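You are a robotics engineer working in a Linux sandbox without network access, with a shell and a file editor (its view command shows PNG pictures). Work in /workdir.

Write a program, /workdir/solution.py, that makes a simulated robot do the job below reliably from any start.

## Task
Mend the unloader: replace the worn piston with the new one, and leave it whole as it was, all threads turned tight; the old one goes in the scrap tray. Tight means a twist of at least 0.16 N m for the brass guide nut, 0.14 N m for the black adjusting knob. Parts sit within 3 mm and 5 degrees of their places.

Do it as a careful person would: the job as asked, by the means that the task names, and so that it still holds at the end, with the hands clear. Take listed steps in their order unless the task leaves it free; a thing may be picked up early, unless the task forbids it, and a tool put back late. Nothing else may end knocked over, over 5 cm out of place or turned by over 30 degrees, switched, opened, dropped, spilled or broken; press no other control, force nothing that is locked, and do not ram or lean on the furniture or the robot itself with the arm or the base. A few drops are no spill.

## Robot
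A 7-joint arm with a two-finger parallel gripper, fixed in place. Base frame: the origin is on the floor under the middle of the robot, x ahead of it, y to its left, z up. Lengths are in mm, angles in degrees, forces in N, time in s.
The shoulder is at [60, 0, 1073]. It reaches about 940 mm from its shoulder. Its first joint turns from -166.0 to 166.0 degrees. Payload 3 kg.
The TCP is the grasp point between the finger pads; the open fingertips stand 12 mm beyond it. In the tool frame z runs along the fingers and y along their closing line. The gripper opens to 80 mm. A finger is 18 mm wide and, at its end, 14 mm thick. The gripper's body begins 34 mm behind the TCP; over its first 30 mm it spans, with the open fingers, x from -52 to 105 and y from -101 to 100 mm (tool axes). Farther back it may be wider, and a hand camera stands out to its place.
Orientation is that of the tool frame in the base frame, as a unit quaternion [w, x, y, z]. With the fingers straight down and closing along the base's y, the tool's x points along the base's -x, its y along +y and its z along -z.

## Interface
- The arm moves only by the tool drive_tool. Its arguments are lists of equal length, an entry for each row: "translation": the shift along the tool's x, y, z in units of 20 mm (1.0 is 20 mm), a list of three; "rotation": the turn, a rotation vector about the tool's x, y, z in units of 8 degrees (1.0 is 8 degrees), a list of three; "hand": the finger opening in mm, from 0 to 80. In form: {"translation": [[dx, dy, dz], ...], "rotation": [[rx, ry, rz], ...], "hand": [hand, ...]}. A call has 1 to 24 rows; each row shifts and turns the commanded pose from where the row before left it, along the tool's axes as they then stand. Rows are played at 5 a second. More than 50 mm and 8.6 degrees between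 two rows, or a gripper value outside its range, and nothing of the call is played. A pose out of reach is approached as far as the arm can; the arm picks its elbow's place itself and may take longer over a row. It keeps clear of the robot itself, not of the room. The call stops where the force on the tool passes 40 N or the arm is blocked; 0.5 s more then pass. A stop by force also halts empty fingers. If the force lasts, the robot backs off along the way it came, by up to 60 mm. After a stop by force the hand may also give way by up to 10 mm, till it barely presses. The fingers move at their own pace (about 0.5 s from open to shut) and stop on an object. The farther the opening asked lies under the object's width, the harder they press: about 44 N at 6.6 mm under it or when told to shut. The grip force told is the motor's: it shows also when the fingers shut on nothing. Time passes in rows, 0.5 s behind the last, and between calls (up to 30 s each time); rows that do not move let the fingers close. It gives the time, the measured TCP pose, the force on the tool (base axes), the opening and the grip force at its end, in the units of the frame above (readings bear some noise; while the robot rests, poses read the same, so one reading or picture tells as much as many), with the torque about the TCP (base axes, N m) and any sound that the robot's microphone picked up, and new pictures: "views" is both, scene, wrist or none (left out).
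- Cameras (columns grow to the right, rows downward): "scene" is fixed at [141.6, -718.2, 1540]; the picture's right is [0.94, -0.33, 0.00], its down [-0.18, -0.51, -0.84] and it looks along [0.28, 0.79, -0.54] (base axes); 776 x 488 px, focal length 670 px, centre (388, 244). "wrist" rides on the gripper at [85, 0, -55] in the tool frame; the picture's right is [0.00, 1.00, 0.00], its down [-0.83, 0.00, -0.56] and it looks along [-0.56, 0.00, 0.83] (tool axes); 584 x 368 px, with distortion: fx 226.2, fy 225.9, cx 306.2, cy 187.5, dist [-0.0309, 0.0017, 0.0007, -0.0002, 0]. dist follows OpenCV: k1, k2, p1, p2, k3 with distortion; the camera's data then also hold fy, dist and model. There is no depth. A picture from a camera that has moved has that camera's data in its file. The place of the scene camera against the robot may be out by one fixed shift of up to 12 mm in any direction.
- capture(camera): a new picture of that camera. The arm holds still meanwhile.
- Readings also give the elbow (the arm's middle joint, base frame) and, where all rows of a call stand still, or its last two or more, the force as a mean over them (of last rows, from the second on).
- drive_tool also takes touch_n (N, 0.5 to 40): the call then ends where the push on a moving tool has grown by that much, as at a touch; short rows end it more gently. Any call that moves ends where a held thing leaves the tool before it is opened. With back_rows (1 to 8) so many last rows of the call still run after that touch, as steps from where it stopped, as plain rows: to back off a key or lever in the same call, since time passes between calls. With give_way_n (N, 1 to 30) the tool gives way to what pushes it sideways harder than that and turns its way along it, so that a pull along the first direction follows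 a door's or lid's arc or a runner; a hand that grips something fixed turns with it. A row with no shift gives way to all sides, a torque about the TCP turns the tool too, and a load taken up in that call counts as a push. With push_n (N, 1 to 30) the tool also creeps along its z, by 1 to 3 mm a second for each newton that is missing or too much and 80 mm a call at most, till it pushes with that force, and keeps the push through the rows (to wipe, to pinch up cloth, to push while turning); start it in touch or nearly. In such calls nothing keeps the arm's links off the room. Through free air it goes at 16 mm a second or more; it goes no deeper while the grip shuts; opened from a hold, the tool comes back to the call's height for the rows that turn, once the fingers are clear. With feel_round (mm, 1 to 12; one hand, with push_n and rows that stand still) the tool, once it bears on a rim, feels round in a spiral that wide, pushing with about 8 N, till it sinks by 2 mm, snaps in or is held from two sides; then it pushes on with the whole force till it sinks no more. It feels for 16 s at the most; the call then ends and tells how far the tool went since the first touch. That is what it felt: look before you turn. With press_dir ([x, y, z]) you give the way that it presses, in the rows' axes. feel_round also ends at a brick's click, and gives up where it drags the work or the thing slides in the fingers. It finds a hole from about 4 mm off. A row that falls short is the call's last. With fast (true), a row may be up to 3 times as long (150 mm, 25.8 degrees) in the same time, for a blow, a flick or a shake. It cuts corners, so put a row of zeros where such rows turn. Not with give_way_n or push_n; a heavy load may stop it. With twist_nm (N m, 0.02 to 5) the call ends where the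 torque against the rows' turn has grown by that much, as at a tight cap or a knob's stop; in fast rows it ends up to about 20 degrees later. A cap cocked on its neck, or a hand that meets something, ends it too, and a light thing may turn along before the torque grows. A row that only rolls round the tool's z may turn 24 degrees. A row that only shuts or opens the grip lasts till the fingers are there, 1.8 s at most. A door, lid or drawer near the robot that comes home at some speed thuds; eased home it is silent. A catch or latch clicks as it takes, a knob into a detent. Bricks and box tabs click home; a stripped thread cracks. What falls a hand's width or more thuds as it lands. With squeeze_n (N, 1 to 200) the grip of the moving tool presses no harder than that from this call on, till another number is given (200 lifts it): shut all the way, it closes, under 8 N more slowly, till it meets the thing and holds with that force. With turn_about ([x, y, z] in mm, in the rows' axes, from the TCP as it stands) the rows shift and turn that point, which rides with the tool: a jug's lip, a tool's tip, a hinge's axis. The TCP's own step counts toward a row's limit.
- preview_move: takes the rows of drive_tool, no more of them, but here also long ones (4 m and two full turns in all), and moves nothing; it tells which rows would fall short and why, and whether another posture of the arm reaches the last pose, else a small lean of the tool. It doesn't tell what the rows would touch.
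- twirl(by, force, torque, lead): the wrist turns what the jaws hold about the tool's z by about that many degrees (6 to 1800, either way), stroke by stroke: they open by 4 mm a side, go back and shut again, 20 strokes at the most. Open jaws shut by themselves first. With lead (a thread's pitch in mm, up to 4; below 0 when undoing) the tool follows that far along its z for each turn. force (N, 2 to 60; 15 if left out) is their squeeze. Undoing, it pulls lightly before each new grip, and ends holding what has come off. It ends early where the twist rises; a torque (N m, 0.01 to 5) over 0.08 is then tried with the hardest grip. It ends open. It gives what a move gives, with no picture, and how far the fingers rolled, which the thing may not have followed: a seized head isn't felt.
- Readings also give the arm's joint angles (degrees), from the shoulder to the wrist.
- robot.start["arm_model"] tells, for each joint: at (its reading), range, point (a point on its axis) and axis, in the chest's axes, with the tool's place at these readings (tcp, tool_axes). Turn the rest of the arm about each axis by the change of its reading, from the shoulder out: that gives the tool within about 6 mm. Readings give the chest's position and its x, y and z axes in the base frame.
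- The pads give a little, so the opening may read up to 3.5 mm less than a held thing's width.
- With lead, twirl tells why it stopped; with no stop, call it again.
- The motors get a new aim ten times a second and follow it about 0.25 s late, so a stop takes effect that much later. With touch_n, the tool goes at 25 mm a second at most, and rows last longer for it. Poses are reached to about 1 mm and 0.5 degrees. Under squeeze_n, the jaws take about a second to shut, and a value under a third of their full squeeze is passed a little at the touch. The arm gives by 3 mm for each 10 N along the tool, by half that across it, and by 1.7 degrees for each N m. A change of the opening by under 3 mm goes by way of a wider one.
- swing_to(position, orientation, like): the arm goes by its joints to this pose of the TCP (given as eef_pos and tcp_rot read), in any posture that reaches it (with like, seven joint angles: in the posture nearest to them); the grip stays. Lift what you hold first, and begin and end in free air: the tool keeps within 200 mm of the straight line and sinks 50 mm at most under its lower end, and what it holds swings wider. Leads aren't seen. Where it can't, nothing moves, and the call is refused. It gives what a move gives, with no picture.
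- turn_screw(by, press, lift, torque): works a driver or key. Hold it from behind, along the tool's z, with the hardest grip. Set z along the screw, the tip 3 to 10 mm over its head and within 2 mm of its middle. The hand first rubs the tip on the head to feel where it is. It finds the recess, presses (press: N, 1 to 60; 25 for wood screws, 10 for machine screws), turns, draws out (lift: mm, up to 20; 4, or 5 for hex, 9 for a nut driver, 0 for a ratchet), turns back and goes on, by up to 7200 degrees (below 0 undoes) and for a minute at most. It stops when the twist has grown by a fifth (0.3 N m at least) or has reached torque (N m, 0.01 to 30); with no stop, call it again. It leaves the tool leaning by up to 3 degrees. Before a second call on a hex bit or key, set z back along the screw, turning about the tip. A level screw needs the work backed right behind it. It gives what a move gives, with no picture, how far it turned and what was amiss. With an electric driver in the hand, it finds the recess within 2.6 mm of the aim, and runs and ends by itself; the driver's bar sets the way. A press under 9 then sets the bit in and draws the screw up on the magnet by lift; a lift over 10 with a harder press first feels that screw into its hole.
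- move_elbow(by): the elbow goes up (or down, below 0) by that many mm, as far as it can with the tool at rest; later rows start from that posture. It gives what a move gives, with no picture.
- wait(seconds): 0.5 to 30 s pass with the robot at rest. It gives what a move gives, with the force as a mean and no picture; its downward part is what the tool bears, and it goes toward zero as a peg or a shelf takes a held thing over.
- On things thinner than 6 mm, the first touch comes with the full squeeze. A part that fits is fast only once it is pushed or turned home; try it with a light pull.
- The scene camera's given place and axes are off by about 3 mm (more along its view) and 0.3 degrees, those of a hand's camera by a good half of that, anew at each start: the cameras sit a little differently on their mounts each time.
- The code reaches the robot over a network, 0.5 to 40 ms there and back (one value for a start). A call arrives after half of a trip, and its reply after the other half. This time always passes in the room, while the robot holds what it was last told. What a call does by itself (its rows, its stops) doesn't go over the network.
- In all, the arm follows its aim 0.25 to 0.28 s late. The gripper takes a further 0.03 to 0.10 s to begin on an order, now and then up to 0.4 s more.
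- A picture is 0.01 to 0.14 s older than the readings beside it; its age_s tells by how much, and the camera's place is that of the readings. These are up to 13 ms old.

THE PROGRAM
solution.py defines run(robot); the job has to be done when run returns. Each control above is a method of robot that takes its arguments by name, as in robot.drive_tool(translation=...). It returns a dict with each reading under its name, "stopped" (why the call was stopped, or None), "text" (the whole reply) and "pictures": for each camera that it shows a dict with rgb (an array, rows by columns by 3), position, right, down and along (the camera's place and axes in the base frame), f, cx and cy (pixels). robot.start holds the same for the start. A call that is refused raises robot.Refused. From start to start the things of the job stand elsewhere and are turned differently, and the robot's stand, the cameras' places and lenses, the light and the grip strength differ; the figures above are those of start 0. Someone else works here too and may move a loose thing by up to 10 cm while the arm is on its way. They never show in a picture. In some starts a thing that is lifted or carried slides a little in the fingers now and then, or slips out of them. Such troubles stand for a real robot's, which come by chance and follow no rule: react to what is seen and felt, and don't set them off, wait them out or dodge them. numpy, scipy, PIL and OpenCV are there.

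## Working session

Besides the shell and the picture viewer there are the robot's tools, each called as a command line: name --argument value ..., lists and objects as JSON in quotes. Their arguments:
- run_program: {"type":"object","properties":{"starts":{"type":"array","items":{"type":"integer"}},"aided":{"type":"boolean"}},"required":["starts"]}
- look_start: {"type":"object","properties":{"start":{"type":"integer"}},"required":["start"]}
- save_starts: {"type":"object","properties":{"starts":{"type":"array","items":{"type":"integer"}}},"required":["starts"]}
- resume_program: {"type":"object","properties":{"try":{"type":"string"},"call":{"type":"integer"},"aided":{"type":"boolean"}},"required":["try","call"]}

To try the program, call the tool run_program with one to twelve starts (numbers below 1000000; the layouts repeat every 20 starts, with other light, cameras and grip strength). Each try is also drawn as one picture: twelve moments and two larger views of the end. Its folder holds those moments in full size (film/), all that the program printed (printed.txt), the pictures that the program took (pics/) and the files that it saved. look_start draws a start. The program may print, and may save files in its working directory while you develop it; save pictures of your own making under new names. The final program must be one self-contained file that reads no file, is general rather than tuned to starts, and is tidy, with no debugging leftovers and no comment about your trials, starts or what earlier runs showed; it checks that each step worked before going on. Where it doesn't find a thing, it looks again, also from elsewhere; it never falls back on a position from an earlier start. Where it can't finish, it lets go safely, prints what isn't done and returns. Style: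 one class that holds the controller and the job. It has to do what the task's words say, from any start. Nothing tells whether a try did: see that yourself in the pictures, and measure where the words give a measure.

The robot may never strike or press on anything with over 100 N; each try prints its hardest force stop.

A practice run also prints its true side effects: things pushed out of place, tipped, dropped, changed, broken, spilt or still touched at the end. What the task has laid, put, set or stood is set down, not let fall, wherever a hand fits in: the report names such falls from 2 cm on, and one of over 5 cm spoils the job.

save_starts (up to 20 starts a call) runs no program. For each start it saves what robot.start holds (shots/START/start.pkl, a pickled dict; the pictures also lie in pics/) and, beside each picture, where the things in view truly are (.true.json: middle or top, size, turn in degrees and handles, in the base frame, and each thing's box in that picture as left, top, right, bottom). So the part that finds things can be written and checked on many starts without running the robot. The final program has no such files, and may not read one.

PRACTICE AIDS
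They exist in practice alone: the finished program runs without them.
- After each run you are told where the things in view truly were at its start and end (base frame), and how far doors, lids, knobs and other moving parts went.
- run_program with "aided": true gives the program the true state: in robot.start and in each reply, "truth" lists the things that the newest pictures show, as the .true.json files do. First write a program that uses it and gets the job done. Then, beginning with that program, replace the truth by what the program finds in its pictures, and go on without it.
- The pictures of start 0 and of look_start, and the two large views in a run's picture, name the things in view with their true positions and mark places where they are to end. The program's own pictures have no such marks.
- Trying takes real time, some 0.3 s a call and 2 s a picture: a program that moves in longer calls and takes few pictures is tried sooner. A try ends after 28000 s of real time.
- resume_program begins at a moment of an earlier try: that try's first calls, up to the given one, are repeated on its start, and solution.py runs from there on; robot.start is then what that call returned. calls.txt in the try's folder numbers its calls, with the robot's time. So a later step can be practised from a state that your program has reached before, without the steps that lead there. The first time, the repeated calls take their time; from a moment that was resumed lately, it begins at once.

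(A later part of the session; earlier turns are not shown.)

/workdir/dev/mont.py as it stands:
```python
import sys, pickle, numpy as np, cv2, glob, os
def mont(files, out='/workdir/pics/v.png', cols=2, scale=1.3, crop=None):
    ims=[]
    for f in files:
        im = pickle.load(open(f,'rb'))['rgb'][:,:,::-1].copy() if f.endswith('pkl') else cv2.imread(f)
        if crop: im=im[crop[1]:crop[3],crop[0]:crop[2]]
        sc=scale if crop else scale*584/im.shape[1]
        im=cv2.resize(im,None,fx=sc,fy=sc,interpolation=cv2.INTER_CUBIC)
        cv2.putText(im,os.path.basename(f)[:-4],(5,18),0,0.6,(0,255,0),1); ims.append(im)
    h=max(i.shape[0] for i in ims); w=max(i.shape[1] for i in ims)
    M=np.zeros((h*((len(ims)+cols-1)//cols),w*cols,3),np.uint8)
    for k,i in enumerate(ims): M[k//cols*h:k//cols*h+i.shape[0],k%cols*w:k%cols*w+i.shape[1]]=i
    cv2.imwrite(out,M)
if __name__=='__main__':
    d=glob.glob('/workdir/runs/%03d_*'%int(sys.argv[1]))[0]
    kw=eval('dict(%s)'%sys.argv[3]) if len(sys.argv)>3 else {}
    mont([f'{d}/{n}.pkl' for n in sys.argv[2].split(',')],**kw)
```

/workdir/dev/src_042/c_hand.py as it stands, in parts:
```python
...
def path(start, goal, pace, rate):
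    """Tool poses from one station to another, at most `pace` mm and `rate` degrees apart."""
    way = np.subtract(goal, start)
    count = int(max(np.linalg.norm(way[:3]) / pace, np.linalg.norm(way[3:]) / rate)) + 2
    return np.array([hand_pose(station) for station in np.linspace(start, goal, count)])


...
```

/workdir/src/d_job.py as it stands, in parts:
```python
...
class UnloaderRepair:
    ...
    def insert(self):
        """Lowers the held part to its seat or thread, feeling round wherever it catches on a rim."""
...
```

View /workdir/pics/v.png

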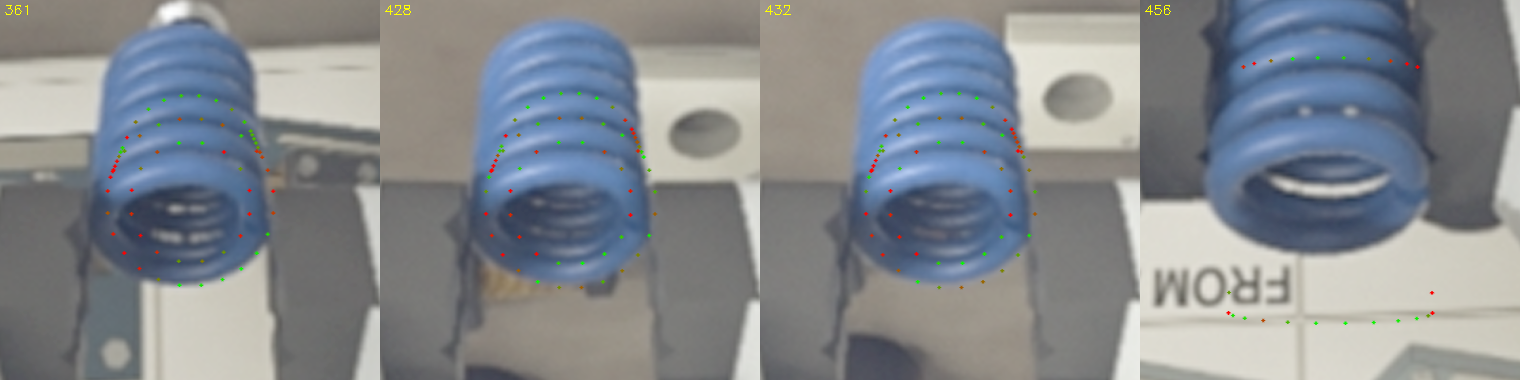

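run_program --starts '[812,813,814,815,816,817,818,819,820,821,822,823]'

```text
start 812: the program ran to its end; ended at 737 s after 393 calls; force stops 0; side effects: none; picture: runs/045_start812/film.png
truly, at the start (base frame, mm): new piston middle [660.0, 10.0, 772.0], turned -90.0 degrees; black adjusting knob middle [640.0, 200.0, 823.0], turned -90.0 degrees; scrap top [570.0, 364.0, 726.0], turned -100.0 degrees; scrap tray middle [570.0, 364.0, 737.0], turned -100.0 degrees
truly, at the end (base frame, mm): black adjusting knob middle [640.0, 200.0, 823.0], turned -89.0 degrees; worn piston middle [572.0, 366.0, 772.0], turned -90.0 degrees; scrap top [570.0, 364.0, 726.0], turned -100.0 degrees; scrap tray middle [570.0, 364.0, 737.0], turned -100.0 degrees; unloader leaflet middle [867.0, 224.0, 855.0], turned -92.0 degrees
The unloader is mended.

start 813: the program ran to its end; ended at 724 s after 390 calls; force stops 0; side effects: none; picture: runs/045_start813/film.png
truly, at the start (base frame, mm): new piston middle [710.0, 110.0, 772.0], turned -90.0 degrees; black adjusting knob middle [690.0, 300.0, 823.0], turned -90.0 degrees; scrap top [651.0, 504.0, 726.0], turned -87.0 degrees
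truly, at the end (base frame, mm): black adjusting knob middle [690.0, 300.0, 823.0], turned -90.0 degrees; worn piston middle [651.0, 506.0, 772.0], turned -90.0 degrees; scrap top [651.0, 504.0, 726.0], turned -87.0 degrees; unloader leaflet middle [901.0, 318.0, 855.0], turned -85.0 degrees; scrap tray middle [651.0, 504.0, 737.0], turned -87.0 degrees
The unloader is mended.

start 814: the program ran to its end; ended at 727 s after 397 calls; force stops 0; side effects: none; picture: runs/045_start814/film.png
truly, at the start (base frame, mm): new piston middle [560.0, 160.0, 772.0], turned -90.0 degrees; black adjusting knob middle [540.0, 350.0, 823.0], turned -90.0 degrees; scrap top [459.0, 510.0, 726.0], turned -93.0 degrees; black spray gun middle [603.0, 13.0, 738.0], turned -80.0 degrees; brass hose union middle [510.0, -144.0, 737.0], turned -110.0 degrees; black filter housing middle [770.0, 66.0, 766.0], turned -90.0 degrees; brass hose nipple middle [370.0, -112.0, 739.0], turned -50.0 degrees; unloader leaflet middle [744.0, 369.0, 855.0], turned -95.0 degrees
truly, at the end (base frame, mm): black adjusting knob middle [540.0, 350.0, 823.0], turned -90.0 degrees; worn piston middle [459.0, 510.0, 772.0], turned -90.0 degrees; scrap top [459.0, 510.0, 726.0], turned -93.0 degrees; scrap tray middle [459.0, 510.0, 737.0], turned -93.0 degrees; unloader leaflet middle [744.0, 369.0, 855.0], turned -95.0 degrees
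The unloader is mended.

start 815: the program ran to its end; ended at 730 s after 395 calls; force stops 0; side effects: none; picture: runs/045_start815/film.png
truly, at the start (base frame, mm): new piston middle [560.0, 160.0, 772.0], turned -90.0 degrees; black adjusting knob middle [540.0, 350.0, 823.0], turned -90.0 degrees; scrap top [462.0, 520.0, 726.0], turned -83.0 degrees; brass hose union middle [510.0, -144.0, 737.0], turned -110.0 degrees; brass hose nipple middle [370.0, -112.0, 739.0], turned -50.0 degrees; black spray gun middle [603.0, 13.0, 738.0], turned -80.0 degrees; black filter housing middle [770.0, 67.0, 766.0], turned -90.0 degrees
truly, at the end (base frame, mm): black adjusting knob middle [540.0, 350.0, 823.0], turned -90.0 degrees; worn piston middle [462.0, 522.0, 772.0], turned -90.0 degrees; scrap top [462.0, 520.0, 726.0], turned -83.0 degrees; scrap tray middle [462.0, 520.0, 737.0], turned -83.0 degrees; unloader leaflet middle [767.0, 425.0, 855.0], turned -91.0 degrees
The unloader is mended.

start 816: the program ran to its end; ended at 734 s after 396 calls; force stops 0; side effects: none; picture: runs/045_start816/film.png
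truly, at the start (base frame, mm): new piston middle [560.0, 110.0, 772.0], turned -90.0 degrees; black adjusting knob middle [540.0, 300.0, 823.0], turned -90.0 degrees; scrap top [485.0, 493.0, 726.0], turned -119.0 degrees
truly, at the end (base frame, mm): black adjusting knob middle [540.0, 300.0, 823.0], turned -90.0 degrees; worn piston middle [486.0, 495.0, 772.0], turned -90.0 degrees; scrap top [485.0, 493.0, 726.0], turned -119.0 degrees; scrap tray middle [485.0, 493.0, 737.0], turned -119.0 degrees; unloader leaflet middle [756.0, 395.0, 855.0], turned -91.0 degrees
The unloader is mended.

start 817: the program ran to its end; ended at 765 s after 397 calls; force stops 0; side effects: none; picture: runs/045_start817/film.png
truly, at the start (base frame, mm): new piston middle [560.0, 60.0, 772.0], turned -90.0 degrees; black adjusting knob middle [540.0, 250.0, 823.0], turned -90.0 degrees; scrap top [511.0, 441.0, 726.0], turned -85.0 degrees; brass hose nipple middle [370.0, -212.0, 739.0], turned -50.0 degrees; brass hose union middle [510.0, -244.0, 737.0], turned -110.0 degrees; black spray gun middle [603.0, -87.0, 738.0], turned -80.0 degrees; black filter housing middle [770.0, -33.0, 766.0], turned -90.0 degrees
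truly, at the end (base frame, mm): black adjusting knob middle [540.0, 250.0, 823.0], turned -89.0 degrees; worn piston middle [513.0, 441.0, 772.0], turned -90.0 degrees; scrap top [511.0, 441.0, 726.0], turned -85.0 degrees; unloader leaflet middle [722.0, 343.0, 855.0], turned -90.0 degrees; scrap tray middle [511.0, 441.0, 737.0], turned -85.0 degrees
The unloader is mended.

start 818: the program ran to its end; ended at 777 s after 407 calls; force stops 0; side effects: none; picture: runs/045_start818/film.png
truly, at the start (base frame, mm): new piston middle [560.0, 110.0, 772.0], turned -90.0 degrees; black adjusting knob middle [540.0, 300.0, 823.0], turned -90.0 degrees; scrap top [440.0, 512.0, 726.0], turned -94.0 degrees; scrap tray middle [440.0, 512.0, 737.0], turned -94.0 degrees
truly, at the end (base frame, mm): black adjusting knob middle [540.0, 300.0, 823.0], turned -91.0 degrees; worn piston middle [441.0, 514.0, 772.0], turned -90.0 degrees; scrap top [440.0, 512.0, 726.0], turned -94.0 degrees; unloader leaflet middle [751.0, 352.0, 855.0], turned -93.0 degrees; scrap tray middle [440.0, 512.0, 737.0], turned -94.0 degrees
Setback: the collar slipped out of the fingers
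The unloader is mended.

start 819: the program ran to its end; ended at 842 s after 448 calls; force stops 0; side effects: none; picture: runs/045_start819/film.png
truly, at the start (base frame, mm): new piston middle [610.0, 10.0, 772.0], turned -90.0 degrees; black adjusting knob middle [590.0, 200.0, 823.0], turned -90.0 degrees; scrap top [472.0, 408.0, 726.0], turned -71.0 degrees; scrap tray middle [472.0, 408.0, 737.0], turned -71.0 degrees
truly, at the end (base frame, mm): black adjusting knob middle [590.0, 200.0, 823.0], turned -91.0 degrees; worn piston middle [473.0, 409.0, 772.0], turned -90.0 degrees; scrap top [472.0, 408.0, 726.0], turned -71.0 degrees; scrap tray middle [472.0, 408.0, 737.0], turned -71.0 degrees; unloader leaflet middle [811.0, 291.0, 855.0], turned -88.0 degrees
truly, parts that move: drive isolator turns from 0 (shut) to 90 (open) degrees: 0 at the start, 0 to 0 on the way, 0 at the end
Setback: the spring slipped out of the fingers
Setback: the collar slipped out of the fingers
The unloader is mended.

start 820: the program ran to its end; ended at 732 s after 399 calls; force stops 0; side effects: none; picture: runs/045_start820/film.png
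truly, at the start (base frame, mm): new piston middle [610.0, 10.0, 772.0], turned -90.0 degrees; black adjusting knob middle [590.0, 200.0, 823.0], turned -90.0 degrees; scrap top [486.0, 376.0, 726.0], turned -83.0 degrees; scrap tray middle [486.0, 376.0, 737.0], turned -83.0 degrees; unloader leaflet middle [808.0, 248.0, 855.0], turned -92.0 degrees
truly, at the end (base frame, mm): black adjusting knob middle [590.0, 200.0, 823.0], turned -90.0 degrees; worn piston middle [486.0, 377.0, 772.0], turned -90.0 degrees; scrap top [486.0, 376.0, 726.0], turned -83.0 degrees; scrap tray middle [486.0, 376.0, 737.0], turned -83.0 degrees; unloader leaflet middle [808.0, 248.0, 855.0], turned -92.0 degrees
The unloader is mended.

start 821: the program ran to its end; ended at 808 s after 428 calls; force stops 0; side effects: none; picture: runs/045_start821/film.png
truly, at the start (base frame, mm): new piston middle [560.0, 10.0, 772.0], turned -90.0 degrees; black adjusting knob middle [540.0, 200.0, 823.0], turned -90.0 degrees; scrap top [447.0, 409.0, 726.0], turned -87.0 degrees; scrap tray middle [447.0, 409.0, 737.0], turned -87.0 degrees; unloader leaflet middle [744.0, 294.0, 855.0], turned -87.0 degrees
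truly, at the end (base frame, mm): black adjusting knob middle [540.0, 200.0, 823.0], turned -89.0 degrees; worn piston middle [446.0, 412.0, 772.0], turned -90.0 degrees; scrap top [447.0, 409.0, 726.0], turned -87.0 degrees; scrap tray middle [447.0, 409.0, 737.0], turned -87.0 degrees; unloader leaflet middle [744.0, 294.0, 855.0], turned -87.0 degrees
truly, parts that move: drive isolator turns from 0 (shut) to 90 (open) degrees: 0 at the start, 0 to 0 on the way, 0 at the end
Setback: the nut is no longer where it was
The unloader is mended.

start 822: the program ran to its end; ended at 844 s after 432 calls; force stops 0; side effects: none; picture: runs/045_start822/film.png
truly, at the start (base frame, mm): new piston middle [610.0, 60.0, 772.0], turned -90.0 degrees; black adjusting knob middle [590.0, 250.0, 823.0], turned -90.0 degrees; scrap top [508.0, 453.0, 726.0], turned -105.0 degrees; unloader leaflet middle [792.0, 325.0, 855.0], turned -86.0 degrees
truly, at the end (base frame, mm): black adjusting knob middle [590.0, 250.0, 823.0], turned -90.0 degrees; worn piston middle [508.0, 455.0, 772.0], turned -90.0 degrees; scrap top [508.0, 453.0, 726.0], turned -105.0 degrees; unloader leaflet middle [792.0, 325.0, 855.0], turned -86.0 degrees; scrap tray middle [508.0, 453.0, 737.0], turned -105.0 degrees
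Setback: the nut is no longer where it was
The unloader is mended.

start 823: the program ran to its end; ended at 946 s after 504 calls; force stops 0; side effects: none; picture: runs/045_start823/film.png
truly, at the start (base frame, mm): new piston middle [610.0, 160.0, 772.0], turned -90.0 degrees; black adjusting knob middle [590.0, 350.0, 823.0], turned -90.0 degrees; scrap top [500.0, 554.0, 726.0], turned -124.0 degrees; scrap tray middle [500.0, 554.0, 737.0], turned -124.0 degrees
truly, at the end (base frame, mm): black adjusting knob middle [590.0, 350.0, 823.0], turned -89.0 degrees; worn piston middle [503.0, 553.0, 772.0], turned -90.0 degrees; scrap top [500.0, 554.0, 726.0], turned -124.0 degrees; unloader leaflet middle [789.0, 434.0, 855.0], turned -93.0 degrees; scrap tray middle [500.0, 554.0, 737.0], turned -124.0 degrees
Setback: the nut slipped out of the fingers
Setback: the nut slipped out of the fingers
The unloader is mended.
```

```bash
cd /workdir; python - <<'E'
import glob,cv2,numpy as np
for out,idx in (('pics/stack.png',-7),('pics/end.png',-2)):
    ims=[]
    for d in sorted(glob.glob('runs/04[45]_*')):
        f=sorted(glob.glob(d+'/pics/*_wrist.png'))[idx]
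        im=cv2.imread(f)[55:280,215:400].copy(); cv2.putText(im,d[-3:],(3,14),0,.5,(0,255,0),1); ims.append(im)
    cv2.imwrite(out,np.vstack([np.hstack(ims[i:i+8]) for i in (0,8,16)]))
E
cmp solution.py dev/solution_044.py && echo same; cat runs/04[45]_*/printed.txt | sort | uniq -c; grep -l slipped runs/04[45]_*/printed.txt | wc -l; grep -l "no longer" runs/04[45]_*/printed.txt | wc -l; grep -n "#" solution.py | cut -c1-130; grep -c "^class " solution.py
```

```text
same
      1 Setback: the collar is no longer where it was
      3 Setback: the collar slipped out of the fingers
      1 Setback: the new piston slipped out of the fingers
      3 Setback: the nut is no longer where it was
      2 Setback: the nut slipped out of the fingers
      1 Setback: the spring does not go in
      2 Setback: the spring is no longer where it was
      1 Setback: the spring slipped out of the fingers
     24 The unloader is mended.
4
6
16:# ---------------------------------------------------------------- poses (4 x 4, mm and degrees)
73:# ---------------------------------------------------------------- shapes, as the edges they show
129:# ---------------------------------------------------------------- pictures
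365:# ---------------------------------------------------------------- the things (z from each one's foot)
514:# ---------------------------------------------------------------- the hand
576:# ---------------------------------------------------------------- the job
621:    # ------------------------------------------------------------ moving
743:    # ------------------------------------------------------------ looking
917:    # ------------------------------------------------------------ picking up and setting down
1102:    # ------------------------------------------------------------ threads
1171:    # ------------------------------------------------------------ the steps
1
```

View /workdir/pics/stack.png

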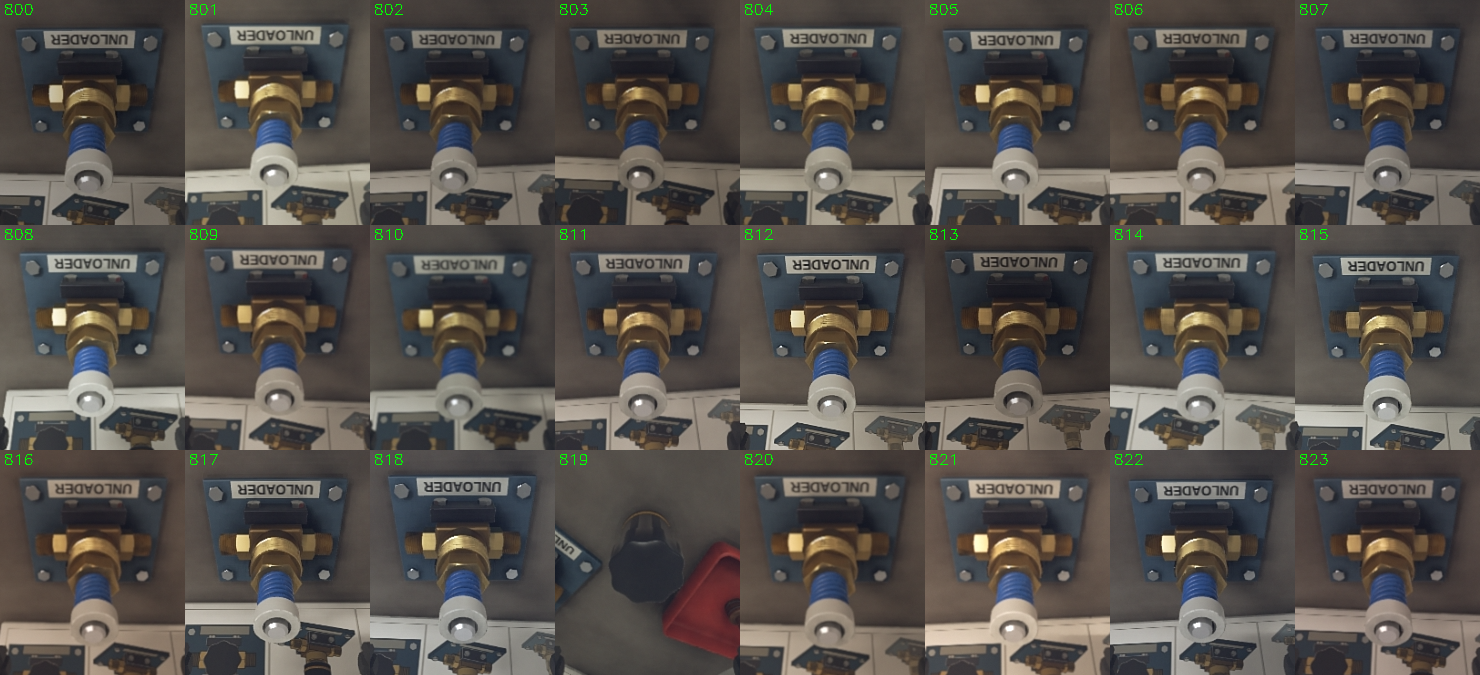

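View /workdir/pics/end.png

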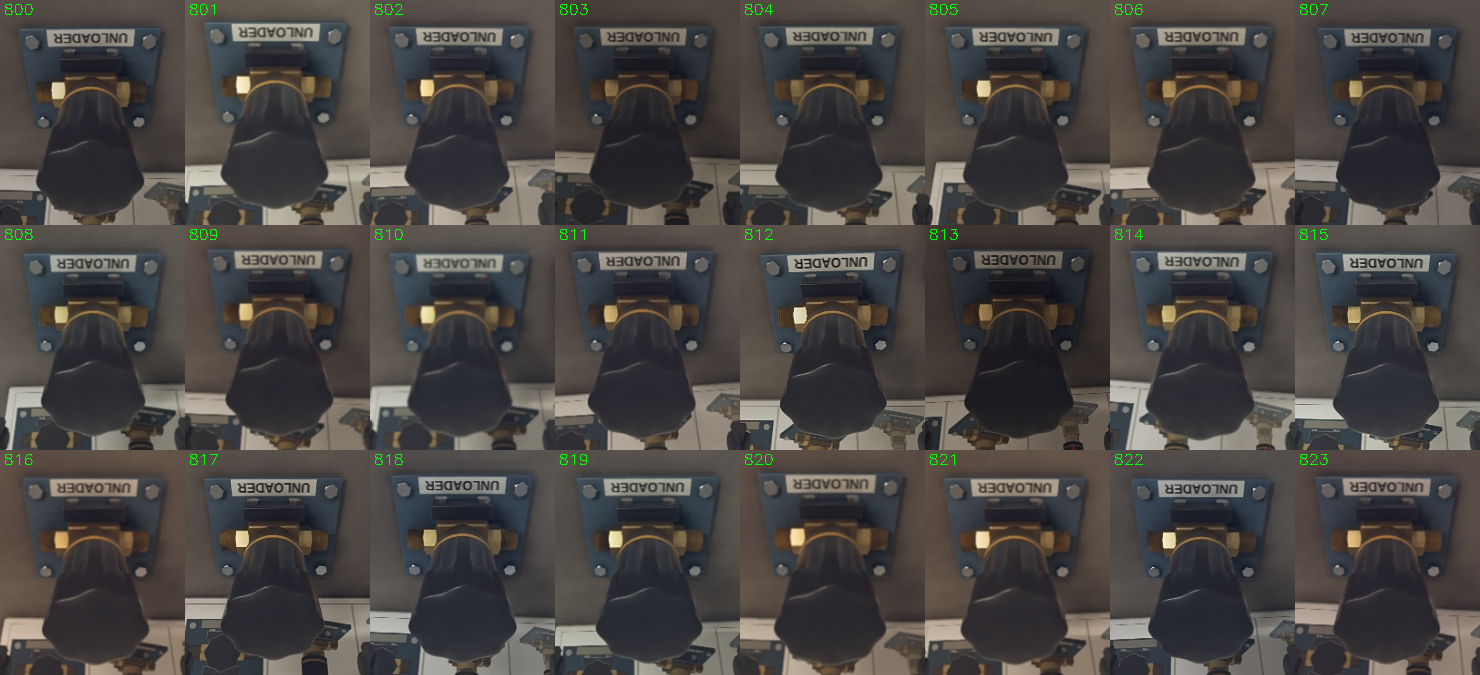

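```bash
cd /workdir; python - <<'E'
import sys,glob; sys.path.insert(0,'dev')
from mont import mont
mont(sorted(glob.glob('runs/045_start819/pics/*_wrist.png'))[-21:-15],cols=6,scale=1.0,crop=(190,40,430,280))
E
```

```text
(no output)
```

View /workdir/pics/v.png

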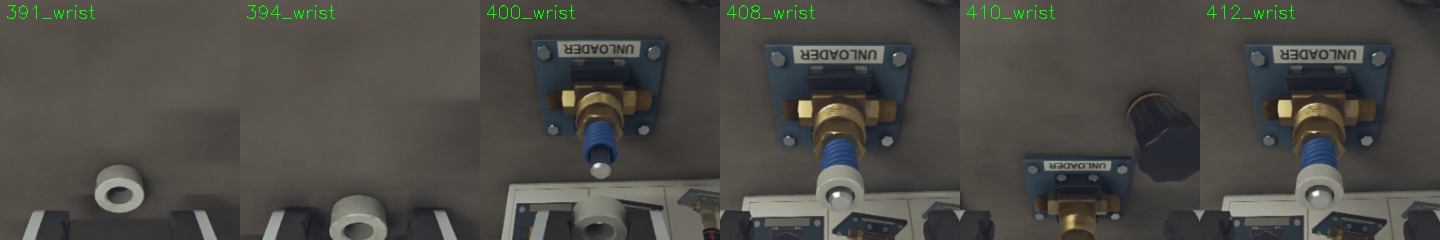

